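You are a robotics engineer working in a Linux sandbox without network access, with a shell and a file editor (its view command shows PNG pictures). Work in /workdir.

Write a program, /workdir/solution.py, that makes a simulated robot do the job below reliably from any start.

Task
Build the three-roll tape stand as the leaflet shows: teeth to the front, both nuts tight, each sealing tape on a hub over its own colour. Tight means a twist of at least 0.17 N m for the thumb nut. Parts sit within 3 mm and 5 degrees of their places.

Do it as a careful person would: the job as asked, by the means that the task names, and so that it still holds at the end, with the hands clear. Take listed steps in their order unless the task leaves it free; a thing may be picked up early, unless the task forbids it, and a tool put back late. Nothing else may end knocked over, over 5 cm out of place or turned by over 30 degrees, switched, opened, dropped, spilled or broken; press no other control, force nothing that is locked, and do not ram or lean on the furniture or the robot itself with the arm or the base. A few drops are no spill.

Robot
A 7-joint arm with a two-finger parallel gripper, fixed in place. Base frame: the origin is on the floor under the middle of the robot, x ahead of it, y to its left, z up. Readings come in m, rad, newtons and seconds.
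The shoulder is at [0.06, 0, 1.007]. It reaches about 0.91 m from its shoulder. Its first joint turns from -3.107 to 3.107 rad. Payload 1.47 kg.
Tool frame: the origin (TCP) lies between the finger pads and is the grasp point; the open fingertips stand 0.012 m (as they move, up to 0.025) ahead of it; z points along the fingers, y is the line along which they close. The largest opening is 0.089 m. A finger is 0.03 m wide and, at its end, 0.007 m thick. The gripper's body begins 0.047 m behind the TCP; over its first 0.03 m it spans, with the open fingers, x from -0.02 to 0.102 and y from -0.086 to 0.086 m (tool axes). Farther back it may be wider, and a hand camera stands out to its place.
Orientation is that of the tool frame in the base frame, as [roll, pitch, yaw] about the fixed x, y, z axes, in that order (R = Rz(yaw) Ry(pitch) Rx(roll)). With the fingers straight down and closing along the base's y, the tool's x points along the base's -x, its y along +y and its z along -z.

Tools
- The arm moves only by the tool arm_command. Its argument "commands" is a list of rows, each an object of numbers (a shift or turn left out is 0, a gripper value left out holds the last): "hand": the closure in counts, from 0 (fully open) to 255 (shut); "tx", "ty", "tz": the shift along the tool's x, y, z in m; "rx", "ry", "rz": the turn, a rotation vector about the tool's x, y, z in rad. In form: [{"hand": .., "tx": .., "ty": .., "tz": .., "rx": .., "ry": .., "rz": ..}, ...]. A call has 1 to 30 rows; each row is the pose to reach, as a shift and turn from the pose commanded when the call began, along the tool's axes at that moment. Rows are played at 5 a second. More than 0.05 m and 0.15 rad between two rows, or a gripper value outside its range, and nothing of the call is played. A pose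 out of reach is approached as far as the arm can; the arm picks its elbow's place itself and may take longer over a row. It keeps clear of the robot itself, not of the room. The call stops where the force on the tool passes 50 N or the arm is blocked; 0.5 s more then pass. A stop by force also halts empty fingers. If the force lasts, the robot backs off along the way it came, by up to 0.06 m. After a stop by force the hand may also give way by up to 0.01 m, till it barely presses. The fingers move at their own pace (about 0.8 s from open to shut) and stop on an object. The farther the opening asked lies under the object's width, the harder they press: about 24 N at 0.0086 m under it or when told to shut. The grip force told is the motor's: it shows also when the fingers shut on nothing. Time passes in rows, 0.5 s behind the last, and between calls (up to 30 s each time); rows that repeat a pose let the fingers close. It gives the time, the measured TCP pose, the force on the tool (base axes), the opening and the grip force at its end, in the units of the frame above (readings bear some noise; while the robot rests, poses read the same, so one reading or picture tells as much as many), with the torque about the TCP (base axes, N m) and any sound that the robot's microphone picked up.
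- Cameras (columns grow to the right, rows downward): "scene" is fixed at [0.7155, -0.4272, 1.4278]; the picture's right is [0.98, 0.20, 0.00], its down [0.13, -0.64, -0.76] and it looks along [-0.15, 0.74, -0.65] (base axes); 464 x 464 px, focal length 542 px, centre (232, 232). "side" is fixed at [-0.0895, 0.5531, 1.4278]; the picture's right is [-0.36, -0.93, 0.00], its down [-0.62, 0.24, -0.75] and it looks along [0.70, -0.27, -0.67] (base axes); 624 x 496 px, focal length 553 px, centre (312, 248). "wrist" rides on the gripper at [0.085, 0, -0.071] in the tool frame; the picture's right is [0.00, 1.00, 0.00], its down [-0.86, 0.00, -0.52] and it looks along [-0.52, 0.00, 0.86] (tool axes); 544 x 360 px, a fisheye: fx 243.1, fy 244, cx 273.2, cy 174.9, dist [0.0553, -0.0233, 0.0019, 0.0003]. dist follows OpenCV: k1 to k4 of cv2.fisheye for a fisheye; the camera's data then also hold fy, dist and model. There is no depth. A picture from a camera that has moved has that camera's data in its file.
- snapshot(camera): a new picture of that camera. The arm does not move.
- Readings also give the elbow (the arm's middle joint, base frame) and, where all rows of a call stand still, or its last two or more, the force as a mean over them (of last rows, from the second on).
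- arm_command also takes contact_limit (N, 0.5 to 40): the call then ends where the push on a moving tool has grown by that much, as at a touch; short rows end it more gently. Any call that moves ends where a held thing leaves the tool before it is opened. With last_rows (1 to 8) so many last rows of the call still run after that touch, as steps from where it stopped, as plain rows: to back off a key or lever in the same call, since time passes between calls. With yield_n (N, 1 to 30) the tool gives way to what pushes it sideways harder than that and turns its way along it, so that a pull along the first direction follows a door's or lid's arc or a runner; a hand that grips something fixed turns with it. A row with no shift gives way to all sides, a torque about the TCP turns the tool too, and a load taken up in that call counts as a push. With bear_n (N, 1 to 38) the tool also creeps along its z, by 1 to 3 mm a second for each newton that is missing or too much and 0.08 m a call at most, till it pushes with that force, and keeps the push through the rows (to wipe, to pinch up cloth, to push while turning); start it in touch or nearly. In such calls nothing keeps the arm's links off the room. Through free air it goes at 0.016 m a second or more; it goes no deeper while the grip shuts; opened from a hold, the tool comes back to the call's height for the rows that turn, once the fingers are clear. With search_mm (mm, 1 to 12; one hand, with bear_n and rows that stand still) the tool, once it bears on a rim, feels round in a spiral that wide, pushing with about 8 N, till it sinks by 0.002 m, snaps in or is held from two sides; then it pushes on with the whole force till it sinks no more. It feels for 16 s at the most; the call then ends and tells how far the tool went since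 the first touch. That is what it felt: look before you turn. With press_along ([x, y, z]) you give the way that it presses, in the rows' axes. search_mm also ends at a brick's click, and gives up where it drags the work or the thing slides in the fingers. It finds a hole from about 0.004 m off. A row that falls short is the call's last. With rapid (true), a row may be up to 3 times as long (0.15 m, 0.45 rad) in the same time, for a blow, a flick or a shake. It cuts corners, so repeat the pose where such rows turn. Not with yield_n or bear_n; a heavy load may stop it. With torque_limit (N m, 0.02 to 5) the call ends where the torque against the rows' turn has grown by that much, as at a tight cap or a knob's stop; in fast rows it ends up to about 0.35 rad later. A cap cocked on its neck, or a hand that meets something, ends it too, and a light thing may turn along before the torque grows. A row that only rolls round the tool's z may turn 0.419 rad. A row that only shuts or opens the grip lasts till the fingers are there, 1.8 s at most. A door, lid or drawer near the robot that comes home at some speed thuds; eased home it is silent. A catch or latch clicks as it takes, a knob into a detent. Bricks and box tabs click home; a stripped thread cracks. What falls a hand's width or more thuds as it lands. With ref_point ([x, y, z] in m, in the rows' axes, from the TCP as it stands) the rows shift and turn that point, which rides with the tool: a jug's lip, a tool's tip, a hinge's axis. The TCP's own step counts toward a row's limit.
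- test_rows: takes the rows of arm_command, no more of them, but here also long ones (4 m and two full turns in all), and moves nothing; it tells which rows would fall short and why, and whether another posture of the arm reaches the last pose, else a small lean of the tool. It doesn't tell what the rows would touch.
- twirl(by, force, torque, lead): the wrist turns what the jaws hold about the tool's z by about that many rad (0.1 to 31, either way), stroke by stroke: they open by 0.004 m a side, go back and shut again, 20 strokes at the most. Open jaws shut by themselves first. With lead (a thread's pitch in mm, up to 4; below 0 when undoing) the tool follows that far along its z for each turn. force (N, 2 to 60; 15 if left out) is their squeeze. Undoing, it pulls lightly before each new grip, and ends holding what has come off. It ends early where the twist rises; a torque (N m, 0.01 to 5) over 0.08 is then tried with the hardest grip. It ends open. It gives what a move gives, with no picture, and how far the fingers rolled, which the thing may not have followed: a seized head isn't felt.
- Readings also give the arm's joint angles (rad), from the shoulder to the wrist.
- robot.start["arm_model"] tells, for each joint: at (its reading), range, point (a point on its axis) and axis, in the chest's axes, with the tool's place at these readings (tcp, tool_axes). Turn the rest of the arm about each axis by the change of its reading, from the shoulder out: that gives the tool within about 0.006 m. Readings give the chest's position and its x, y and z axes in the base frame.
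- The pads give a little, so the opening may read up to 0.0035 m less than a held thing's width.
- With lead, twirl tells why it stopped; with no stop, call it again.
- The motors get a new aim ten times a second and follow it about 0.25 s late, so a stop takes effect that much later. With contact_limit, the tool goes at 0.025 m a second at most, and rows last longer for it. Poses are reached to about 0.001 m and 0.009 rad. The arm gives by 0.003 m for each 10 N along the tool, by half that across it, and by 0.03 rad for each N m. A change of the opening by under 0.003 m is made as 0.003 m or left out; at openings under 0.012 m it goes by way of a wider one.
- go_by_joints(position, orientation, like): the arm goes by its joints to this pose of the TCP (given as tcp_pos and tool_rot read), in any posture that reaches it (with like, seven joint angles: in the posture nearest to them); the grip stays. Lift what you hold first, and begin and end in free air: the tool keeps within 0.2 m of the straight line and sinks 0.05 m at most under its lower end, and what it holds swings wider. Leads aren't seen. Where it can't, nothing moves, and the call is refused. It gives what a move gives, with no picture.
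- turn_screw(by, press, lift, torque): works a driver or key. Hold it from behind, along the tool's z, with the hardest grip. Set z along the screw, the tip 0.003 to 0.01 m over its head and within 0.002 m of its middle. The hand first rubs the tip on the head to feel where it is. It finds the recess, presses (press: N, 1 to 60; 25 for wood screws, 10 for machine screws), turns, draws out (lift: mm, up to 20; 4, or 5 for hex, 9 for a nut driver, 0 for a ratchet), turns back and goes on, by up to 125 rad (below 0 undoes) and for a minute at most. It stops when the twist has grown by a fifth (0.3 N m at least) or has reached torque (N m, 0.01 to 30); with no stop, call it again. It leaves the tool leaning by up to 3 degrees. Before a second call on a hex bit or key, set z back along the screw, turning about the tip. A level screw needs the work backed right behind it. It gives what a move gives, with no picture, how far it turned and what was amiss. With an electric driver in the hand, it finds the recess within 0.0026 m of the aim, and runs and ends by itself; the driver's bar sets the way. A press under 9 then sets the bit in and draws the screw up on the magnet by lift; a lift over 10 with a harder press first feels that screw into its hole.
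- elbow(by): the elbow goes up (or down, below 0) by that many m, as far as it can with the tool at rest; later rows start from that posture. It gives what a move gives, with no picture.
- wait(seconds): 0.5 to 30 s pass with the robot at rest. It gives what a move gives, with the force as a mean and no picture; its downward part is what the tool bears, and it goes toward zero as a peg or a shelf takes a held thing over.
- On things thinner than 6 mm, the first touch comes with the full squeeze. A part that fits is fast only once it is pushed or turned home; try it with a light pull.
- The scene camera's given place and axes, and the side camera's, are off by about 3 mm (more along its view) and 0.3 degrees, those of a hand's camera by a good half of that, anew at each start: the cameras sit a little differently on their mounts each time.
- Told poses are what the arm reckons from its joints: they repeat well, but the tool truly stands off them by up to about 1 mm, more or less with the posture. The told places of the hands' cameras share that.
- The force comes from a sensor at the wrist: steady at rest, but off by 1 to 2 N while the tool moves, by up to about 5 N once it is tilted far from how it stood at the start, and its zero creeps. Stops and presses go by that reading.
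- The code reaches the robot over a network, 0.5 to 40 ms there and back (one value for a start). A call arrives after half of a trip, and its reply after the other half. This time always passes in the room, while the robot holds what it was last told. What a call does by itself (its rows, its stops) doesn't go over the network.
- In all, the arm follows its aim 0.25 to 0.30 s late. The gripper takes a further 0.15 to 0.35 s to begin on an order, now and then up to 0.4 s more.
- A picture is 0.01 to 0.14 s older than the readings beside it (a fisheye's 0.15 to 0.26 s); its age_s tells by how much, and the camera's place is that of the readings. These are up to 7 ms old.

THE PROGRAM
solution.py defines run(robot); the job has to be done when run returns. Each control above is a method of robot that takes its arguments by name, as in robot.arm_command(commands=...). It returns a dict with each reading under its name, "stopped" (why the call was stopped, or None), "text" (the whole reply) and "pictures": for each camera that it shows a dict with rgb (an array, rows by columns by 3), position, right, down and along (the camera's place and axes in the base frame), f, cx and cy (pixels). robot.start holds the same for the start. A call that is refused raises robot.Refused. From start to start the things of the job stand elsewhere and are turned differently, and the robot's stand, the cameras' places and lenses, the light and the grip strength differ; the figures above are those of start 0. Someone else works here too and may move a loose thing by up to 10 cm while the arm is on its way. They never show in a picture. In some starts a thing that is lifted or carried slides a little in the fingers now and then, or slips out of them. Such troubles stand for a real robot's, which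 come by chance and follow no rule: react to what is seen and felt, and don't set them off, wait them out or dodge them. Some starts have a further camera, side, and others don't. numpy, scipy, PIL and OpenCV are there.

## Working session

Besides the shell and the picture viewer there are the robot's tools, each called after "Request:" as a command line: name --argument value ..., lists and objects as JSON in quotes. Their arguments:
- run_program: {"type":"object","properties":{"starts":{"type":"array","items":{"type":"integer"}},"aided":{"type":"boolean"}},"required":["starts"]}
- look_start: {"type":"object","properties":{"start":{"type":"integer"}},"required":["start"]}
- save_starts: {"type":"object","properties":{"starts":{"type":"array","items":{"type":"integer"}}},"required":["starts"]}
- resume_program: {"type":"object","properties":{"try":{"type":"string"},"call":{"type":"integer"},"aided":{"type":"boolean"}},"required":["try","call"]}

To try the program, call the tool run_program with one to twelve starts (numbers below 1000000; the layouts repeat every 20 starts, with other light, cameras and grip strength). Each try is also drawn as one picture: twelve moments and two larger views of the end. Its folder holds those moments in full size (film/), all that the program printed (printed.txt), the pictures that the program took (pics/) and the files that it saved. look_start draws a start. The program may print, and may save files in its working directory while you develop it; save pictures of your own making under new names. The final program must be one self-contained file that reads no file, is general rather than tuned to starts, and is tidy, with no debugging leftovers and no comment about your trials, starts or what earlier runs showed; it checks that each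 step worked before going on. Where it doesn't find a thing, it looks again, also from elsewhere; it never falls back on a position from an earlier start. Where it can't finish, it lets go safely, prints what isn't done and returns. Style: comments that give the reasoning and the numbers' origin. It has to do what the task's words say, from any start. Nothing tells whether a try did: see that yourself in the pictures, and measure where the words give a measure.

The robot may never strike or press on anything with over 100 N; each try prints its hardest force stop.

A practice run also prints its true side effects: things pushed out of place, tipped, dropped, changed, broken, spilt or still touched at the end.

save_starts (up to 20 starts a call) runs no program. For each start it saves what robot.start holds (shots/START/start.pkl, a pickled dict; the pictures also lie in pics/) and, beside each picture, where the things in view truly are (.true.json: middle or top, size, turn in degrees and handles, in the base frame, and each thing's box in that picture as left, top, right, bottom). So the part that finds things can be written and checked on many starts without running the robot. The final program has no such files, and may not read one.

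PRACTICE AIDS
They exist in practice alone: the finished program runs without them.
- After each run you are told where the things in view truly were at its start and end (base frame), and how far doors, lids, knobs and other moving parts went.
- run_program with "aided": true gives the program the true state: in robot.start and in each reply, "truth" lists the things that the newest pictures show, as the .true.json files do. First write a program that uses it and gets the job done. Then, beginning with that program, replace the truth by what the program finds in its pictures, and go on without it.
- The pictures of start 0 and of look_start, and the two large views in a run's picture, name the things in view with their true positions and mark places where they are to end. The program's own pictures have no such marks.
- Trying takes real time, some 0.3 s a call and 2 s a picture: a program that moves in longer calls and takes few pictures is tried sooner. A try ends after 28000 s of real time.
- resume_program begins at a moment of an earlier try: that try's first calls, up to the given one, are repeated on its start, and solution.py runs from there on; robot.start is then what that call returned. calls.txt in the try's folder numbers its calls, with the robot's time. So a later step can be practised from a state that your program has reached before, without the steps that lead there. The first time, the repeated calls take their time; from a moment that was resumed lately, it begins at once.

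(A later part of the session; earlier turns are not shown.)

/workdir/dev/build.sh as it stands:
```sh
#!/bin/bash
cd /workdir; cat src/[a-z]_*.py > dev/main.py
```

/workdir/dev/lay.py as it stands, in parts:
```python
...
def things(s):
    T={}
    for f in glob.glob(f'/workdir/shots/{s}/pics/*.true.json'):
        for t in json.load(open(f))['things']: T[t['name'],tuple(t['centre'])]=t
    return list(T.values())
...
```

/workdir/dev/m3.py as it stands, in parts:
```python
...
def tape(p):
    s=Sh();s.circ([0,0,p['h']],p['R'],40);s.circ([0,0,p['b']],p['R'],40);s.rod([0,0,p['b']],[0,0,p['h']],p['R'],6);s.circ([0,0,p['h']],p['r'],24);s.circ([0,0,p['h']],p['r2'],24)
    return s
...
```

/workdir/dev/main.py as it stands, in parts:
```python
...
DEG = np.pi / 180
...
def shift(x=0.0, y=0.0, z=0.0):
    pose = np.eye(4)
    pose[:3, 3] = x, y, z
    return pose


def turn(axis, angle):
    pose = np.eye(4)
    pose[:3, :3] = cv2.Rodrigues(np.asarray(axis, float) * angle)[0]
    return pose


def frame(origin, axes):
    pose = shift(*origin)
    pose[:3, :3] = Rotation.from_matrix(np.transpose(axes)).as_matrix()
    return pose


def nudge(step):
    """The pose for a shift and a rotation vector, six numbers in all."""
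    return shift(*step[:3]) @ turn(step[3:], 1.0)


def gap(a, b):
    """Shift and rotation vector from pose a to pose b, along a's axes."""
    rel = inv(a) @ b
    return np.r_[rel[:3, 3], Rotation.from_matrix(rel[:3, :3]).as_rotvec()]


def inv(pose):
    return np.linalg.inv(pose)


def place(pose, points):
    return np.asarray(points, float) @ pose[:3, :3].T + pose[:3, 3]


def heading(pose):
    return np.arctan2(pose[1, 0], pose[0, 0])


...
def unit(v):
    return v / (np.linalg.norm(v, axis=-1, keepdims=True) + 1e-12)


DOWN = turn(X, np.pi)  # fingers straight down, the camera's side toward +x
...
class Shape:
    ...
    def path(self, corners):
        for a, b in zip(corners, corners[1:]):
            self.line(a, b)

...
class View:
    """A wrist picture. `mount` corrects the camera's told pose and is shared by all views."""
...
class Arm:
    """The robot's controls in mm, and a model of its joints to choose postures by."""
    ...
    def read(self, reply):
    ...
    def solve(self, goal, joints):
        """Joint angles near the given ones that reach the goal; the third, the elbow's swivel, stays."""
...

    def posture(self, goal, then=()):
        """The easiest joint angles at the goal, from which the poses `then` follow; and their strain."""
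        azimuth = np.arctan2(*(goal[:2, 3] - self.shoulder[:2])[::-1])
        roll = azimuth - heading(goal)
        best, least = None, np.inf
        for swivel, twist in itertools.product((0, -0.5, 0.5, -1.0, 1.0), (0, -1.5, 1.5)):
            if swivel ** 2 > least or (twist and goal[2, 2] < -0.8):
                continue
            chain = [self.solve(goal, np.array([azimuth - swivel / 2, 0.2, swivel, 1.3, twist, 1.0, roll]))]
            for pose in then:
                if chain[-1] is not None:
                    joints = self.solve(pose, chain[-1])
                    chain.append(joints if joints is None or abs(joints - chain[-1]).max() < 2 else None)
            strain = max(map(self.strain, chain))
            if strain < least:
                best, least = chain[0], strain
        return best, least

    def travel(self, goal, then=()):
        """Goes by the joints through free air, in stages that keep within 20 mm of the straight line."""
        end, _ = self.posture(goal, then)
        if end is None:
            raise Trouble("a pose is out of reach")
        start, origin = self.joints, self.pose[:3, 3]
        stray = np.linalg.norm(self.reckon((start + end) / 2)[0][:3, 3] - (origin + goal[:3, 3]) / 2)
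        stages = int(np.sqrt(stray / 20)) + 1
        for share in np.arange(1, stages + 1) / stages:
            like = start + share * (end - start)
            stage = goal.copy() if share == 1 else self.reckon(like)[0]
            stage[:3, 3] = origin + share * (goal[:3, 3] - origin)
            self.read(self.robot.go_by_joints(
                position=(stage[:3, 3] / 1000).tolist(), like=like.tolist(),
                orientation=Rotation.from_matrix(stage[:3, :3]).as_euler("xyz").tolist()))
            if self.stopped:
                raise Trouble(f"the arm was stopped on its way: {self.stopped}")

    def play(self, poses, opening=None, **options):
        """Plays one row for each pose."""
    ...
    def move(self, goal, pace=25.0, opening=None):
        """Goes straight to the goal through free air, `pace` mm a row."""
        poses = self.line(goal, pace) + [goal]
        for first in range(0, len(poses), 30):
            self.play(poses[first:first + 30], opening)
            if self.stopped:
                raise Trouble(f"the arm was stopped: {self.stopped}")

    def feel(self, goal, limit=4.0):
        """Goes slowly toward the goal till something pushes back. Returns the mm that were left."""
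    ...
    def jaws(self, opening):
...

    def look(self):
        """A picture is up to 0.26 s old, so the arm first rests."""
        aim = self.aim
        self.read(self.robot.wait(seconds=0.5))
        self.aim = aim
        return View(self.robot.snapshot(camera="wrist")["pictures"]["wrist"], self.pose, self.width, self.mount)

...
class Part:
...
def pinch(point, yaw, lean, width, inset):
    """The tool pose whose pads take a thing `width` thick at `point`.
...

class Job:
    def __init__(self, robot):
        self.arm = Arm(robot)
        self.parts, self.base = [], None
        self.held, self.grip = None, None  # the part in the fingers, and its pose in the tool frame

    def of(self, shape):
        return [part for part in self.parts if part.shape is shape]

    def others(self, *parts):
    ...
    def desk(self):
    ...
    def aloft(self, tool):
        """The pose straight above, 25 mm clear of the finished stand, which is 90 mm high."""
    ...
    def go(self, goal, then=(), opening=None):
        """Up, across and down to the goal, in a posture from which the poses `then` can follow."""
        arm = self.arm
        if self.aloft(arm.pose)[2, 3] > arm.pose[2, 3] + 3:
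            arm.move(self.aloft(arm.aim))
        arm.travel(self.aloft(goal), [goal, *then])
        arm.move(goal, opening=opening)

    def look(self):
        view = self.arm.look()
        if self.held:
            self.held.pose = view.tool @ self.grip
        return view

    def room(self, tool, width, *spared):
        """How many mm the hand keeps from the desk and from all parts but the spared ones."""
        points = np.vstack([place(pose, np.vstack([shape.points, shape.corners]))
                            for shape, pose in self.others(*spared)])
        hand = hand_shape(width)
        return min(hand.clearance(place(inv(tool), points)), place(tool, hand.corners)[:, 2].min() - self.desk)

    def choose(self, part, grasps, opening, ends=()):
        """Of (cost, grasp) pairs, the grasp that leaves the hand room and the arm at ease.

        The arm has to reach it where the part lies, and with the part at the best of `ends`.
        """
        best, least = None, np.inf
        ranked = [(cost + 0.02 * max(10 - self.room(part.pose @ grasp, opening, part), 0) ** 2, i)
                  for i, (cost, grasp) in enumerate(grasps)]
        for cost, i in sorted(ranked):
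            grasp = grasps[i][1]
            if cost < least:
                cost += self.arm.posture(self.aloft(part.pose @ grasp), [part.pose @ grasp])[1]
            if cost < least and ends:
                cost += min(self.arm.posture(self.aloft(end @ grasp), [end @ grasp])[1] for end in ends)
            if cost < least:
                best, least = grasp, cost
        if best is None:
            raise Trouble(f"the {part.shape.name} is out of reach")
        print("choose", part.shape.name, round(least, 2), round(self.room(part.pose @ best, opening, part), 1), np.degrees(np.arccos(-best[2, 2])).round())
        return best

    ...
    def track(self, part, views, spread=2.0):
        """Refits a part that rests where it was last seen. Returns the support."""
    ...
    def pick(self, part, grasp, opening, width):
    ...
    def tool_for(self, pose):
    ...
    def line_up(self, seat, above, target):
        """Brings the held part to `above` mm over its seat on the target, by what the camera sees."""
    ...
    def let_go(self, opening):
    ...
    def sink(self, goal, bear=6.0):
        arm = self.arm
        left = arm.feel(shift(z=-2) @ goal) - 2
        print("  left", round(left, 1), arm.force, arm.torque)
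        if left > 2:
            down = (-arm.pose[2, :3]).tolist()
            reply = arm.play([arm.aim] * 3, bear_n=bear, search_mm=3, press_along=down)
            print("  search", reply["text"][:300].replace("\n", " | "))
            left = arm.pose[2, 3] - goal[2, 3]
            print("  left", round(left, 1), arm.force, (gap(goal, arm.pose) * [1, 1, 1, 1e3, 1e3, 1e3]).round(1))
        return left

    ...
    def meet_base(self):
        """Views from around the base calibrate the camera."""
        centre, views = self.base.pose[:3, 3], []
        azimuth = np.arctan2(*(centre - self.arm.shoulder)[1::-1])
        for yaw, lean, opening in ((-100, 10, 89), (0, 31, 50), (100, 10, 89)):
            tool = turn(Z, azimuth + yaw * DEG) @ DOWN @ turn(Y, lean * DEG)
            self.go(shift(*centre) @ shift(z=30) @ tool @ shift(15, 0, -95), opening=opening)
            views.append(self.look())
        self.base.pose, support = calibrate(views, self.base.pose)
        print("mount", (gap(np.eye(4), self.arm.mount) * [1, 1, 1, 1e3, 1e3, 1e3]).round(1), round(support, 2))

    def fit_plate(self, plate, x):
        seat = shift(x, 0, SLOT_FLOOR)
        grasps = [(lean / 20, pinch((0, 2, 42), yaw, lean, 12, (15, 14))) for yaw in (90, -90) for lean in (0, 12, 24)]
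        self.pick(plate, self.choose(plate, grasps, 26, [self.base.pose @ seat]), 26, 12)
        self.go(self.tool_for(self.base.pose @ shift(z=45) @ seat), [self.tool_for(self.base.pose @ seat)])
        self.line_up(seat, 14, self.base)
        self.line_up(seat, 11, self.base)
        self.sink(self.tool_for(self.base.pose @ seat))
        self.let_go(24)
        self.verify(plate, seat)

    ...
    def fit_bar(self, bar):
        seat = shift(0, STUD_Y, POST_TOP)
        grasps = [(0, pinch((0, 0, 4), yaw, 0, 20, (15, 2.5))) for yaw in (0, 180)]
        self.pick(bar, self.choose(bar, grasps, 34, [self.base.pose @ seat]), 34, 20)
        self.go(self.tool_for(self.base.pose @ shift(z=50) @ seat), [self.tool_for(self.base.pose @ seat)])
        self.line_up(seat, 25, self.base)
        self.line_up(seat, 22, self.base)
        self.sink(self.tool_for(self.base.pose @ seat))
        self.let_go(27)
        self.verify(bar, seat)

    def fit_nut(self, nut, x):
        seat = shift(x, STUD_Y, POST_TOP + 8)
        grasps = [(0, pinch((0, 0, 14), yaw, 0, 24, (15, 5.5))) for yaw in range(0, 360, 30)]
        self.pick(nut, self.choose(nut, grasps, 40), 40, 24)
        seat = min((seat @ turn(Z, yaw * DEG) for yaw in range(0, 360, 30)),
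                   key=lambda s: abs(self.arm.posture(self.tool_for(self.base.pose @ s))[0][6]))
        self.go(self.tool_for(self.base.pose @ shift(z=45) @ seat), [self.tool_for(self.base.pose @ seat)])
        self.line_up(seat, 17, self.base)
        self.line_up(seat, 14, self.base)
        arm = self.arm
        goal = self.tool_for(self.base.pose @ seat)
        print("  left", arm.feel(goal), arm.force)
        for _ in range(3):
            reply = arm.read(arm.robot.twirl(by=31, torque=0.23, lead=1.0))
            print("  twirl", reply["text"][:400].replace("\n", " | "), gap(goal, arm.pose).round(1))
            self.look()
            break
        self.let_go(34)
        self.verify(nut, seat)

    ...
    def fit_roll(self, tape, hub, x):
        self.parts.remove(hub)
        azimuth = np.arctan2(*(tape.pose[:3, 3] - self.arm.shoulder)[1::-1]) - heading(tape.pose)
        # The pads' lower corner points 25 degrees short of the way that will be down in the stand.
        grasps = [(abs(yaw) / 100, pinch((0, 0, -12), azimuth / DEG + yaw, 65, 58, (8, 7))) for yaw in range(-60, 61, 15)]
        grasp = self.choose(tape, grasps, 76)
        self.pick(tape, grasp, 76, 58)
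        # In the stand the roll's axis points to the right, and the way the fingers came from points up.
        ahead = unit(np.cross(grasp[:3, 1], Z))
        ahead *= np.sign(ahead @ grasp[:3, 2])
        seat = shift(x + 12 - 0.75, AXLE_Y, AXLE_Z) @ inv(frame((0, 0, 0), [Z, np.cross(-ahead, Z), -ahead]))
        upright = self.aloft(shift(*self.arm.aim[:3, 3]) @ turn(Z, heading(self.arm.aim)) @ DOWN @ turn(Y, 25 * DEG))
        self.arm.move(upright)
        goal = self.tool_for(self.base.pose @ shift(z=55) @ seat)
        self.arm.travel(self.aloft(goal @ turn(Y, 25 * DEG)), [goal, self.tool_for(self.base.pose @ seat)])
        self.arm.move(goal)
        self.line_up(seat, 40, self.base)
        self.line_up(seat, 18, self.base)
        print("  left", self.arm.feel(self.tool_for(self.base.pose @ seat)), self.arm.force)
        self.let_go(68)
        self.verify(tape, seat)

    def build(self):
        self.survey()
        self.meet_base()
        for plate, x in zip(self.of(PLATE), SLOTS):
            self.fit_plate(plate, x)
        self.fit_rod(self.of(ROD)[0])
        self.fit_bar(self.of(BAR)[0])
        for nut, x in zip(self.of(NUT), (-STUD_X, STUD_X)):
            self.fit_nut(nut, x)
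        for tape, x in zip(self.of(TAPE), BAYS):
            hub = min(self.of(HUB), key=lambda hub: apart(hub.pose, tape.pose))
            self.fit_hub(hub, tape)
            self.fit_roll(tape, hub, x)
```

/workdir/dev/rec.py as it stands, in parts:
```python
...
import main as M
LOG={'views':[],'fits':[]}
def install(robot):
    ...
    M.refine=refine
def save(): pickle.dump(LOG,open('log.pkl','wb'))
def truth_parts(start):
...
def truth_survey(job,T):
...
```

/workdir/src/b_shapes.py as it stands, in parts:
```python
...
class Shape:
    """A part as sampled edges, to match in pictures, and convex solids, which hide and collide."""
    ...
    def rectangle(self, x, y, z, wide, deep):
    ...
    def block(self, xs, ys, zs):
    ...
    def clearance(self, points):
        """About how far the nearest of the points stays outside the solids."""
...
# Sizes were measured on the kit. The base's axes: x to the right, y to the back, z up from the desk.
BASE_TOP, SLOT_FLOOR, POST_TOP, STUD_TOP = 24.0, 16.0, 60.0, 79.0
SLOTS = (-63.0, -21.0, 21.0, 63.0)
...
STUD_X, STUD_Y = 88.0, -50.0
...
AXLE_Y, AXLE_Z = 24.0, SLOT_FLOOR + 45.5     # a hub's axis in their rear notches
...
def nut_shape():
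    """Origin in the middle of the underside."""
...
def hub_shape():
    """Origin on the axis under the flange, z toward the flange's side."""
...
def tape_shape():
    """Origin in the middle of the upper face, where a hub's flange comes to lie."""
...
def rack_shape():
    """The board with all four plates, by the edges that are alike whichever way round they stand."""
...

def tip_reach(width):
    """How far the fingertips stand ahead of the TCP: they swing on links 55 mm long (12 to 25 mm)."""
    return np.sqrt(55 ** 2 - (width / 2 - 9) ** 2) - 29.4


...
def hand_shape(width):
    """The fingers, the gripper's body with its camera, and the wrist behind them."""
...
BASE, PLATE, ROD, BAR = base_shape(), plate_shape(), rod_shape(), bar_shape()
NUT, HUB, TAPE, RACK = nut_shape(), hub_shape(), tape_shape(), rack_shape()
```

```bash
cd /workdir && cat > solution.py <<'E'
import sys
sys.path.insert(0,'/workdir/dev')
import rec,main
from main import *
np.set_printoptions(precision=3,suppress=True,linewidth=200)
def run(robot):
    rec.install(robot)
    def say(r): print(r['t'],a.pose[2,3],a.width,a.force,a.torque,a.joints[6],{k:v for k,v in r.items() if k not in ('text','pictures','truth','t','tcp_pos','tool_rot','ft_force','wrist_torque','width','joint angles','elbow','chest position','chest axes','mean force',"joints allow a turn about the tool's z of")})
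    def tr(): a.look();r=robot.snapshot(camera='wrist');print([(t['centre'],t['yaw'],t['foot_top_z']) for t in r['truth'] if 'nut' in t['name'] and t['centre'][2]>.78 or 'base' in t['name']])
    try:
        a=Arm(robot);print(a.pose[:3,3],a.width);tr()
        for by,lead in ((6.28,.8),(6.28,.8),(6.28,.8)):
            r=a.read(robot.twirl(by=by,torque=.23,lead=lead));say(r);tr()
            if r['stopped']:break
        a.jaws(0);a.look();print(a.torque)
        for k in range(10):
            a.play([a.aim@turn(Z,.012)]*2);a.look();print(k,a.torque,heading(a.pose)/DEG)
            if abs(a.torque[2])>.3:break
        tr();a.jaws(36);tr()
    finally: rec.save()
E
tail -2 runs/012_start6/calls.txt
```

```text
243 410.8 s snapshot
244 410.8 s snapshot
```

Request:
resume_program --try "runs/012_start6" --call 244 --aided true

```text
start 6: the program ran to its end; ended at 465 s after 47 calls; force stops 0; side effects: none; picture: runs/013_start6/film.png
truly, at the start (base frame, m): tape stand base middle [0.519, 0.275, 0.769], turned -41.0 degrees; cheek plate middle [0.355, 0.523, 0.764], turned -48.0 degrees; cheek plate middle [0.379, 0.496, 0.764], turned -48.0 degrees; cheek plate middle [0.403, 0.469, 0.764], turned 132.0 degrees; cheek plate middle [0.427, 0.443, 0.764], turned -48.0 degrees; sealing tape middle [0.647, 0.043, 0.767], turned -44.0 degrees; roll hub middle [0.531, 0.029, 0.756], turned -44.0 degrees; sealing tape middle [0.709, 0.109, 0.767], turned -44.0 degrees; roll hub middle [0.593, 0.094, 0.756], turned -44.0 degrees; sealing tape middle [0.585, -0.022, 0.767], turned -44.0 degrees; roll hub middle [0.655, 0.16, 0.756], turned -44.0 degrees; guide rod middle [0.261, 0.36, 0.75], turned -73.0 degrees; tear bar middle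 [0.214, 0.345, 0.754], turned -73.0 degrees; thumb nut middle [0.332, 0.231, 0.737], turned -29.0 degrees; thumb nut middle [0.446, 0.166, 0.737], turned 9.0 degrees; roll holder middle [0.626, 0.063, 0.742], turned -44.0 degrees
truly, at the end (base frame, m): tape stand base middle [0.519, 0.275, 0.769], turned -41.0 degrees; cheek plate middle [0.47, 0.316, 0.772], turned -40.0 degrees; cheek plate middle [0.503, 0.289, 0.772], turned -40.0 degrees; cheek plate middle [0.534, 0.262, 0.772], turned -41.0 degrees; cheek plate middle [0.567, 0.235, 0.772], turned -40.0 degrees; sealing tape middle [0.647, 0.043, 0.767], turned -44.0 degrees; roll hub middle [0.531, 0.029, 0.756], turned -44.0 degrees; sealing tape middle [0.709, 0.109, 0.767], turned -44.0 degrees; roll hub middle [0.593, 0.094, 0.756], turned -44.0 degrees; sealing tape middle [0.585, -0.022, 0.767], turned -44.0 degrees; roll hub middle [0.655, 0.16, 0.756], turned -44.0 degrees; guide rod middle [0.504, 0.259, 0.782], turned -40.0 degrees; tear bar middle [0.486, 0.238, 0.796], turned -41.0 degrees; thumb nut middle [0.419, 0.295, 0.803], turned -157.0 degrees; thumb nut middle [0.446, 0.166, 0.737], turned 9.0 degrees; cheek holder middle [0.391, 0.483, 0.737], turned -48.0 degrees
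[419.4 294.5 831. ] 36.0
[([0.519, 0.275, 0.769], -41.0, [0.73, 0.809]), ([0.419, 0.295, 0.803], 54.0, [0.796, 0.81])]
438.5 831.3000000000001 36.4 [0.2 0.2 0.2] [-0.04  0.02  0.01] -0.086 {'stopped': 'the twist at the wrist rose to the torque asked for', 'grasp_force': 0.0, 'fingers rolled': 3.491, 'strokes': 4}
[([0.519, 0.275, 0.769], -41.0, [0.73, 0.809]), ([0.419, 0.295, 0.803], -153.0, [0.796, 0.81])]
[-0.08 -0.02  0.03]
0 [0.03 0.12 0.07] 49.10248304271155
1 [-0.08  0.01  0.1 ] 48.70141258611998
2 [0.   0.03 0.03] 47.78468011391065
3 [-0.05  0.07  0.08] 47.38360965731908
4 [0.01 0.02 0.07] 46.466877185109766
5 [0.02 0.05 0.1 ] 46.00851094900511
6 [-0.03  0.06  0.12] 45.091778476795795
7 [-0.01  0.13  0.17] 44.63341224069112
8 [-0.03  0.01  0.08] 43.7739755479949
9 [0.05 0.13 0.13] 43.315609311890235
[([0.519, 0.275, 0.769], -41.0, [0.73, 0.809]), ([0.419, 0.295, 0.803], -157.0, [0.796, 0.81])]
[([0.519, 0.275, 0.769], -41.0, [0.73, 0.809]), ([0.419, 0.295, 0.803], -157.0, [0.796, 0.81])]
```

```bash
cd /workdir && cat > solution.py <<'E'
import sys
sys.path.insert(0,'/workdir/dev')
import rec,main
from main import *
np.set_printoptions(precision=3,suppress=True,linewidth=200)
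def run(robot):
    rec.install(robot)
    def tr(): r=robot.snapshot(camera='wrist');return [(t['yaw']) for t in r['truth'] if 'nut' in t['name'] and t['centre'][2]>.78 or 'base' in t['name']]
    try:
        a=Arm(robot)
        r=a.read(robot.twirl(by=6.28,torque=.09,lead=.8));print(r['stopped'],r['fingers rolled'],tr())
        a.look();print('zero',a.torque)
        a.jaws(0)
        for lim in (.08,.12,.16,.2,.2,.25,.25,.3,.3,.35,.4,.45,.5,.6):
            h=heading(a.pose)
            r=a.play([a.aim@turn(Z,.015*k) for k in range(1,31)],torque_limit=lim);t=a.torque[2]
            a.look();print(lim,'turned %.1f'%((h-heading(a.pose))/DEG),t,a.torque[2],tr(),r['stopped'],r.get('sound'),r['grasp_force'],[k for k in r if 'sound' in k or 'heard' in k])
            a.jaws(30);a.move(a.aim@turn(Z,heading(a.pose)-h));a.jaws(0)
        a.jaws(36)
    finally: rec.save()
E
```

```text
(no output)
```

Request:
resume_program --try "runs/012_start6" --call 244 --aided true

```text
start 6: the program ran to its end; ended at 561 s after 104 calls; force stops 0; side effects: none; picture: runs/014_start6/film.png
truly, at the start (base frame, m): tape stand base middle [0.519, 0.275, 0.769], turned -41.0 degrees; cheek plate middle [0.355, 0.523, 0.764], turned -48.0 degrees; cheek plate middle [0.379, 0.496, 0.764], turned -48.0 degrees; cheek plate middle [0.403, 0.469, 0.764], turned 132.0 degrees; cheek plate middle [0.427, 0.443, 0.764], turned -48.0 degrees; sealing tape middle [0.647, 0.043, 0.767], turned -44.0 degrees; roll hub middle [0.531, 0.029, 0.756], turned -44.0 degrees; sealing tape middle [0.709, 0.109, 0.767], turned -44.0 degrees; roll hub middle [0.593, 0.094, 0.756], turned -44.0 degrees; sealing tape middle [0.585, -0.022, 0.767], turned -44.0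 degrees; roll hub middle [0.655, 0.16, 0.756], turned -44.0 degrees; guide rod middle [0.261, 0.36, 0.75], turned -73.0 degrees; tear bar middle [0.214, 0.345, 0.754], turned -73.0 degrees; thumb nut middle [0.332, 0.231, 0.737], turned -29.0 degrees; thumb nut middle [0.446, 0.166, 0.737], turned 9.0 degrees; roll holder middle [0.626, 0.063, 0.742], turned -44.0 degrees
truly, at the end (base frame, m): tape stand base middle [0.518, 0.275, 0.769], turned -41.0 degrees; cheek plate middle [0.47, 0.316, 0.772], turned -40.0 degrees; cheek plate middle [0.502, 0.289, 0.772], turned -40.0 degrees; cheek plate middle [0.534, 0.262, 0.772], turned -41.0 degrees; cheek plate middle [0.567, 0.235, 0.772], turned -40.0 degrees; sealing tape middle [0.647, 0.043, 0.767], turned -44.0 degrees; roll hub middle [0.531, 0.029, 0.756], turned -44.0 degrees; sealing tape middle [0.709, 0.109, 0.767], turned -44.0 degrees; roll hub middle [0.593, 0.094, 0.756], turned -44.0 degrees; sealing tape middle [0.585, -0.022, 0.767], turned -44.0 degrees; roll hub middle [0.655, 0.16, 0.756], turned -44.0 degrees; guide rod middle [0.504, 0.259, 0.782], turned -40.0 degrees; tear bar middle [0.486, 0.238, 0.796], turned -41.0 degrees; thumb nut middle [0.419, 0.295, 0.803], turned -174.0 degrees; thumb nut middle [0.446, 0.166, 0.737], turned 9.0 degrees; cheek holder middle [0.391, 0.483, 0.737], turned -48.0 degrees
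the twist at the wrist rose to the torque asked for 3.246 [-41.0, -131.0]
zero [-0.03  0.07  0.01]
0.08 turned 0.6 -0.07 -0.03 [-41.0, -132.0] stopped in row 3: the torque grew by the amount asked; the commanded pose is now the measured one None 28.0 []
0.12 turned 4.7 -0.07 -0.03 [-41.0, -136.0] stopped in row 7: the torque grew by the amount asked; the commanded pose is now the measured one None 27.5 []
0.16 turned 4.8 -0.07 -0.03 [-41.0, -141.0] stopped in row 7: the torque grew by the amount asked; the commanded pose is now the measured one None 28.0 []
0.2 turned 3.7 -0.02 -0.02 [-41.0, -145.0] stopped in row 5: the torque grew by the amount asked; the commanded pose is now the measured one None 28.1 []
0.2 turned 1.3 -0.02 -0.01 [-41.0, -146.0] stopped in row 3: the torque grew by the amount asked; the commanded pose is now the measured one None 28.4 []
0.25 turned 7.4 -0.02 0.03 [-41.0, -154.0] stopped in row 10: the torque grew by the amount asked; the commanded pose is now the measured one None 27.8 []
0.25 turned 2.9 0.05 0.14 [-41.0, -157.0] stopped in row 5: the torque grew by the amount asked; the commanded pose is now the measured one None 28.0 []
0.3 turned 3.4 0.01 0.0 [-41.0, -158.0] stopped in row 6: the torque grew by the amount asked; the commanded pose is now the measured one None 27.8 []
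0.3 turned 3.8 0.01 0.05 [-41.0, -159.0] stopped in row 6: the torque grew by the amount asked; the commanded pose is now the measured one None 27.6 []
0.35 turned 6.4 -0.05 0.07 [-41.0, -161.0] stopped in row 11: the torque grew by the amount asked; the commanded pose is now the measured one None 28.3 []
0.4 turned 10.4 0.1 0.05 [-40.0, -164.0] stopped in row 14: the torque grew by the amount asked; the commanded pose is now the measured one None 28.1 []
0.45 turned 25.6 0.26 0.21 [-40.0, -170.0] None None 27.9 []
0.5 turned 25.3 0.25 0.25 [-40.0, -172.0] None None 27.5 []
0.6 turned 25.6 0.22 0.15 [-41.0, -174.0] None None 27.9 []
```

```bash
cd /workdir && python3 - <<'E'
p='src/b_shapes.py';s=open(p).read()
s=s.replace("24.0, 16.0, 60.0, 79.0","24.0, 14.0, 58.0, 79.0")
s=s.replace('''def tip_reach''','''def rails_shape():
    """The two rails that the tapes lie on, along x; origin in the middle, on the desk."""
    s = Shape("rails", 4.0)
    for side in (-1, 1):
        s.rectangle(0, side * 19.5, 25, 256, 6)
    s.block((-128, 128), (-22, 22), (0, 25))
    return s


def tip_reach''')
s=s.replace("NUT, HUB, TAPE, RACK = nut_shape(), hub_shape(), tape_shape(), rack_shape()","NUT, HUB, TAPE, RACK, RAILS = nut_shape(), hub_shape(), tape_shape(), rack_shape(), rails_shape()")
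open(p,'w').write(s)

p='src/d_arm.py';s=open(p).read()
i=s.index('    def posture');j=s.index('    def travel')
s=s[:i]+'''    def posture(self, goal, then=(), near=False):
        """The easiest joint angles at the goal, from which the poses `then` follow; and their strain.

        With `near`, the way from the present angles counts as well.
        """
        azimuth = self.azimuth(goal)
        twists = (0, -1.5, 1.5) if goal[2, 2] > -0.8 else (0,)
        seeds = [np.array([azimuth - swivel / 2, 0.2, swivel, 1.3, twist, 1.0, azimuth - heading(goal)])
                 for swivel in (0, -0.5, 0.5, -1.0, 1.0) for twist in twists]
        best, least = None, np.inf
        for seed in seeds + near * [self.joints]:
            if seed[2] ** 2 > least:
                continue
            chain = [self.solve(goal, seed)]
            for pose in then:
                if chain[-1] is not None:
                    joints = self.solve(pose, chain[-1])
                    chain.append(joints if joints is None or abs(joints - chain[-1]).max() < 1.5 else None)
            strain = max(map(self.strain, chain))
            if near and strain < least:
                strain += 0.05 * ((chain[0] - self.joints) ** 2).sum()
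            if strain < least:
                best, least = chain[0], strain
        return best, least

    def azimuth(self, pose):
        return np.arctan2(*(pose[:3, 3] - self.shoulder)[1::-1])

'''+s[j:]
s=s.replace("end, _ = self.posture(goal, then)","end, _ = self.posture(goal, then, near=True)")
open(p,'w').write(s)

p='src/e_job.py';s=open(p).read()
i=s.index('    def room');j=s.index('    def choose')
s=s[:i]+'''    def room(self, tool, width, *spared):
        """How many mm the hand keeps from the desk and from all parts but the spared ones."""
        hand = hand_shape(width)
        corners = place(tool, hand.corners)
        return min(corners[:, 2].min() - self.desk,
                   *(min(hand.clearance(place(inv(tool) @ pose, np.vstack([shape.points, shape.corners]))),
                         shape.clearance(place(inv(pose), corners)))
                     for shape, pose in self.others(*spared)))

'''+s[j:]
s=s.replace("ranked = [(cost + 0.02 * max(10 - self.room(part.pose @ grasp, opening, part), 0) ** 2, i)","ranked = [(cost + crowding(self.room(part.pose @ grasp, opening, part)), i)")
s=s.replace('''class Job:''','''def crowding(room):
    """A cost that is slight for a near miss and prohibitive for a collision."""
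    return max(10 - room, 0) / 20 + max(2 - room, 0) * 2


class Job:''')
s=s.replace("left = arm.feel(shift(z=-2) @ goal) - 2","arm.feel(shift(z=-1.5) @ goal)\n        left = arm.pose[2, 3] - goal[2, 3]")
s=s.replace('''print("  search", reply["text"][:300].replace("\\n", " | "))''','''print("  search", reply["stopped"], reply.get("the tool went since the first touch"))''')
s=s.replace("azimuth = np.arctan2(*(centre - self.arm.shoulder)[1::-1])","azimuth = self.arm.azimuth(self.base.pose)")
i=s.index('        arm = self.arm\n        goal = self.tool_for(self.base.pose @ seat)');j=s.index('        self.let_go(34)')
s=s[:i]+'''        arm = self.arm
        goal = self.tool_for(self.base.pose @ seat)
        self.sink(shift(z=5) @ goal, 4)
        for _ in range(3):
            reply = arm.read(arm.robot.twirl(by=31, torque=0.2, lead=0.8))
            print("  twirl", reply["stopped"], reply["fingers rolled"], gap(goal, arm.pose).round(1), arm.width)
            if arm.stopped:
                break
        zero = np.mean([arm.rest()[2] for _ in range(3)])
        arm.jaws(0)
        for k in range(10):
            arm.play([arm.aim @ turn(Z, 0.025 * k) for k in (1, 2, 3)])
            twist = [arm.torque[2] - zero, arm.rest()[2] - zero]
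            print("  twist", np.round(twist, 2), arm.width, arm.force)
            if min(twist) > 0.2:
                break
'''+s[j:]
i=s.index('        azimuth = np.arctan2(*(tape');j=s.index('        self.line_up(seat, 40, self.base)')
s=s[:i]+'''        azimuth = (self.arm.azimuth(tape.pose) - heading(tape.pose)) / DEG
        # The pads' upper front corner, which will be lowest in the stand, goes 9 mm past the roll's axis.
        grasps = [(0.1 * (5 - below), turn(Z, (azimuth + yaw) * DEG) @ pinch((9, 0, -below), 0, 60, 58, (30, 0)))
                  for yaw in range(-75, 76, 10) for below in (5, 2, -1, -4)]
        grasp = self.choose(tape, grasps, 70)
        self.pick(tape, grasp, 70, 58)
        # In the stand the roll's axis points to the right, and the way the fingers came from points up.
        ahead = unit(grasp[:3, 2] * (1, 1, 0))
        seat = shift(x + 12 - 0.75, AXLE_Y, AXLE_Z) @ inv(frame((0, 0, 0), [Z, np.cross(-ahead, Z), -ahead]))
        goal = self.tool_for(self.base.pose @ shift(z=55) @ seat)
        over = self.aloft(goal @ turn(Y, 30 * DEG))
        self.arm.travel(self.aloft(shift(*over[:3, 3]) @ turn(Z, heading(self.arm.aim)) @ DOWN))
        self.arm.travel(over, [goal, self.tool_for(self.base.pose @ seat)])
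        self.arm.move(goal)
'''+s[j:]
s=s.replace("self.line_up(seat, 18, self.base)","self.line_up(seat, 22, self.base)").replace("self.let_go(68)","self.let_go(66)")
s=s.replace('''    def fit_plate(''','''    def draw_base(self):
        """With upright fingers the arm reaches 724 mm; the base comes nearer if a stud lies beyond 690."""
        arm, base = self.arm, self.base
        spots = [(x, y, 0) for x in (-STUD_X, STUD_X) for y in (STUD_Y, 0)]

        def farthest(pose):
            return np.linalg.norm((place(pose, spots) - arm.shoulder)[:, :2], axis=1).max()

        if farthest(base.pose) < 690:
            return
        points = np.vstack([place(pose, shape.points) for shape, pose in self.others(base)]) * (1, 1, 0) + (0, 0, self.desk + 10)

        def cost(step):
            pose = base.pose @ nudge(step)
            return (np.hypot(*step[:2]) + 100 * abs(step[5]) + 20 * max(farthest(pose) - 680, 0)
                    + 5 * max(35 - BASE.clearance(place(inv(pose), points)), 0))

        ticks = range(-120, 121, 15)
        step = min(((x, y, 0, 0, 0, yaw * DEG) for x in ticks for y in ticks for yaw in range(-45, 46, 15)
                    if farthest(base.pose @ nudge((x, y, 0, 0, 0, yaw * DEG))) < 690), key=cost)
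        goal = base.pose @ nudge(step)
        print("draw", step, farthest(base.pose), farthest(goal), BASE.clearance(place(inv(goal), points)))
        grasps = [(lean / 20, pinch((0, 0, BASE_TOP), yaw, lean, 29, (15, 6 - lean / 4))) for yaw in (90, -90) for lean in (0, 10)]
        grasp = self.choose(base, grasps, 35, [goal])
        self.go(shift(z=70) @ base.pose @ grasp, [base.pose @ grasp, goal @ grasp], 35)
        self.track(base, [self.look()], 5)
        arm.move(shift(z=15) @ base.pose @ grasp)
        print("  left", arm.feel(base.pose @ grasp))
        arm.jaws(0)
        arm.move(shift(z=6) @ arm.aim, 2)
        arm.move(shift(z=6) @ goal @ grasp, 8)
        arm.move(goal @ grasp, 2)
        arm.jaws(35)
        base.pose = goal
        arm.move(shift(z=70) @ arm.aim)
        self.track(base, [self.look()], 5)

    def fit_plate(''')
s=s.replace("        self.meet_base()\n","        self.meet_base()\n        self.draw_base()\n")
open(p,'w').write(s)
p='src/d_arm.py';s=open(p).read()
i=s.index('    def look')
s=s[:i]+'''    def rest(self):
        """Waits half a second and returns the torque about the TCP."""
        aim = self.aim
        self.read(self.robot.wait(seconds=0.5))
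        self.aim = aim
        return self.torque

    def look(self):
        self.rest()  # a picture is up to 0.26 s old
        return View(self.robot.snapshot(camera="wrist")["pictures"]["wrist"], self.pose, self.width, self.mount)
'''
open(p,'w').write(s)

p='dev/rec.py';s=open(p).read()
s=s.replace("LOG={'views':[],'fits':[]}","LOG={'views':[],'fits':[],'calls':[]}")
s=s.replace('''def save():''','''class Spy:
    def __init__(s,r): s.r=r; s.start=r.start; s.Refused=r.Refused; s.truth=None
    def __getattr__(s,n):
        def f(**k):
            try: d=getattr(s.r,n)(**k)
            except s.r.Refused as e:
                LOG['calls'].append((n,k,{'refused':str(e)},len(LOG['views'])));print('REFUSED',n,e,k if n!='arm_command' else '');raise
            LOG['calls'].append((n,k,{a:b for a,b in d.items() if a not in('pictures','text')},len(LOG['views'])))
            new=set(d)-KNOWN
            for a in new:
                if not a.startswith('stopped in'): print('NEWKEY',len(LOG['calls']),n,a,d[a])
            return d
        return f
KNOWN={'stopped','text','t','tcp_pos','tool_rot','ft_force','wrist_torque','width','grasp_force','joint angles','elbow','chest position','chest axes','pictures','truth','mean force','fingers rolled','strokes',"joints allow a turn about the tool's z of",'the tool went since the first touch'}
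def save():''')
s+='''    a,b=tp[0].pose[:3,3],tp[2].pose[:3,3]
    job.parts.append(M.Part(M.RAILS,M.shift(*(a+b)[:2]/2,730)@M.turn(M.Z,np.arctan2(*(b-a)[1::-1]))))
'''
open(p,'w').write(s)
E
dev/build.sh
cat > solution.py <<'E'
import sys
sys.path.insert(0,'/workdir/dev')
import rec,main
from main import *
np.set_printoptions(precision=2,suppress=True,linewidth=200)
def run(robot):
    rec.install(robot)
    import io,contextlib,traceback
    out=open('log.txt','w',buffering=1)
    try:
        with contextlib.redirect_stdout(out):
            from lay import things
            T=things([s for s in range(20) if any(t['centre']==u['centre'] for t in things(s) for u in robot.start['truth'])][0])
            Job.survey=lambda s:rec.truth_survey(s,T)
            Job(rec.Spy(robot)).build()
    except Exception as e:
        traceback.print_exc(file=out);print('FAILED',repr(e))
    finally: rec.save()
E
```

```text
(no output)
```

Request:
run_program --starts '[8,3,13]' --aided true

```text
start 8: the program ran to its end; ended at 226 s after 170 calls; force stops 0; side effects: none; picture: runs/015_start8/film.png
truly, at the start (base frame, m): tape stand base middle [0.693, 0.268, 0.769], turned 157.0 degrees; cheek plate middle [0.439, 0.504, 0.764], turned -49.0 degrees; cheek plate middle [0.463, 0.477, 0.764], turned -49.0 degrees; cheek plate middle [0.487, 0.45, 0.764], turned 131.0 degrees; cheek plate middle [0.51, 0.422, 0.764], turned -49.0 degrees; sealing tape middle [0.829, 0.03, 0.767], turned -52.0 degrees; roll hub middle [0.713, 0.033, 0.756], turned -52.0 degrees; sealing tape middle [0.9, 0.085, 0.767], turned -52.0 degrees; roll hub middle [0.784, 0.088, 0.756], turned -52.0 degrees; sealing tape middle [0.758, -0.025, 0.767], turned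 -52.0 degrees; roll hub middle [0.855, 0.143, 0.756], turned -52.0 degrees; guide rod middle [0.395, 0.353, 0.75], turned -50.0 degrees; tear bar middle [0.357, 0.321, 0.754], turned -50.0 degrees; thumb nut middle [0.5, 0.219, 0.737], turned -22.0 degrees; thumb nut middle [0.534, 0.179, 0.737], turned 141.0 degrees; roll holder middle [0.812, 0.052, 0.742], turned -52.0 degrees
truly, at the end (base frame, m): tape stand base middle [0.636, 0.244, 0.769], turned 112.0 degrees; cheek plate middle [0.661, 0.185, 0.772], turned 112.0 degrees; cheek plate middle [0.644, 0.224, 0.772], turned 113.0 degrees; cheek plate middle [0.628, 0.263, 0.772], turned 113.0 degrees; cheek plate middle [0.612, 0.302, 0.772], turned 112.0 degrees; sealing tape middle [0.829, 0.03, 0.767], turned -52.0 degrees; roll hub middle [0.713, 0.033, 0.756], turned -52.0 degrees; sealing tape middle [0.9, 0.085, 0.767], turned -52.0 degrees; roll hub middle [0.784, 0.088, 0.756], turned -52.0 degrees; sealing tape middle [0.758, -0.025, 0.767], turned -52.0 degrees; roll hub middle [0.855, 0.143, 0.756], turned -52.0 degrees; guide rod middle [0.515, 0.27, 0.752], turned -142.0 degrees; tear bar middle [0.357, 0.321, 0.754], turned -50.0 degrees; thumb nut middle [0.5, 0.219, 0.737], turned -22.0 degrees; thumb nut middle [0.534, 0.179, 0.737], turned 141.0 degrees; bar holder middle [0.374, 0.335, 0.74], turned -50.0 degrees
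FAILED Trouble('the arm was stopped on its way: the held thing left the tool; the commanded pose is now the measured one')

start 3: the program ran to its end; ended at 852 s after 474 calls; force stops 0; side effects: none; picture: runs/015_start3/film.png
truly, at the start (base frame, m): tape stand base middle [0.504, -0.159, 0.769], turned -15.0 degrees; cheek plate middle [0.531, 0.169, 0.764], turned -89.0 degrees; cheek plate middle [0.532, 0.133, 0.764], turned -89.0 degrees; cheek plate middle [0.533, 0.097, 0.764], turned 91.0 degrees; cheek plate middle [0.534, 0.061, 0.764], turned -89.0 degrees; sealing tape middle [0.43, -0.429, 0.767], turned -86.0 degrees; roll hub middle [0.335, -0.361, 0.756], turned -86.0 degrees; sealing tape middle [0.52, -0.424, 0.767], turned -86.0 degrees; roll hub middle [0.425, -0.355, 0.756], turned -86.0 degrees; sealing tape middle [0.34, -0.435, 0.767], turned -86.0 degrees; roll hub middle [0.515, -0.35, 0.756], turned -86.0 degrees; guide rod middle [0.35, 0.114, 0.75], turned -91.0 degrees; tear bar middle [0.3, 0.114, 0.754], turned -91.0 degrees; thumb nut middle [0.327, -0.151, 0.737], turned -135.0 degrees; thumb nut middle [0.297, -0.201, 0.737], turned -124.0 degrees; cheek holder middle [0.532, 0.115, 0.737], turned -89.0 degrees
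truly, at the end (base frame, m): tape stand base middle [0.503, -0.158, 0.769], turned -16.0 degrees; cheek plate middle [0.443, -0.141, 0.772], turned -16.0 degrees; cheek plate middle [0.483, -0.152, 0.772], turned -16.0 degrees; cheek plate middle [0.524, -0.164, 0.772], turned -16.0 degrees; cheek plate middle [0.564, -0.175, 0.772], turned -16.0 degrees; sealing tape middle [0.47, -0.124, 0.789], turned -105.0 degrees; roll hub middle [0.552, -0.147, 0.79], turned -106.0 degrees; sealing tape middle [0.511, -0.135, 0.789], turned -106.0 degrees; roll hub middle [0.47, -0.123, 0.79], turned -105.0 degrees; sealing tape middle [0.552, -0.147, 0.789], turned -106.0 degrees; roll hub middle [0.511, -0.135, 0.79], turned -106.0 degrees; guide rod middle [0.496, -0.179, 0.782], turned -16.0 degrees; tear bar middle [0.489, -0.206, 0.796], turned -16.0 degrees; thumb nut middle [0.405, -0.182, 0.803], turned 68.0 degrees; thumb nut middle [0.574, -0.231, 0.803], turned 105.0 degrees; tape stand leaflet middle [0.785, -0.098, 0.863], turned -84.0 degrees

start 13: the program ran to its end; ended at 526 s after 336 calls; force stops 0; side effects: none; picture: runs/015_start13/film.png
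truly, at the start (base frame, m): tape stand base middle [0.543, 0.347, 0.769], turned 44.0 degrees; cheek plate middle [0.307, 0.552, 0.764], turned -20.0 degrees; cheek plate middle [0.341, 0.54, 0.764], turned -20.0 degrees; cheek plate middle [0.374, 0.528, 0.764], turned 160.0 degrees; cheek plate middle [0.408, 0.516, 0.764], turned -20.0 degrees; sealing tape middle [0.686, 0.097, 0.767], turned -48.0 degrees; roll hub middle [0.569, 0.091, 0.756], turned -48.0 degrees; sealing tape middle [0.752, 0.157, 0.767], turned -48.0 degrees; roll hub middle [0.636, 0.151, 0.756], turned -48.0 degrees; sealing tape middle [0.619, 0.036, 0.767], turned -48.0 degrees; roll hub middle [0.702, 0.212, 0.756], turned -48.0 degrees; guide rod middle [0.226, 0.454, 0.75], turned -42.0 degrees; tear bar middle [0.193, 0.417, 0.754], turned -42.0 degrees; thumb nut middle [0.349, 0.35, 0.737], turned 171.0 degrees; thumb nut middle [0.436, 0.247, 0.737], turned 105.0 degrees; roll holder middle [0.667, 0.117, 0.742], turned -48.0 degrees
truly, at the end (base frame, m): tape stand base middle [0.542, 0.347, 0.769], turned 43.0 degrees; cheek plate middle [0.497, 0.304, 0.772], turned 43.0 degrees; cheek plate middle [0.527, 0.333, 0.772], turned 43.0 degrees; cheek plate middle [0.558, 0.361, 0.772], turned 43.0 degrees; cheek plate middle [0.589, 0.39, 0.772], turned 44.0 degrees; sealing tape middle [0.685, 0.097, 0.767], turned -50.0 degrees; roll hub middle [0.569, 0.091, 0.756], turned -48.0 degrees; sealing tape middle [0.752, 0.157, 0.767], turned -48.0 degrees; roll hub middle [0.685, 0.098, 0.767], turned -50.0 degrees; sealing tape middle [0.619, 0.036, 0.767], turned -48.0 degrees; roll hub middle [0.702, 0.212, 0.756], turned -48.0 degrees; guide rod middle [0.558,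 0.331, 0.782], turned 43.0 degrees; tear bar middle [0.577, 0.311, 0.796], turned 44.0 degrees; thumb nut middle [0.513, 0.25, 0.803], turned -114.0 degrees; thumb nut middle [0.341, 0.237, 0.737], turned 130.0 degrees; roll holder middle [0.667, 0.117, 0.742], turned -48.0 degrees
FAILED Trouble('the arm was stopped: stopped in row 4: the held thing left the tool; the commanded pose is now the measured one')
```

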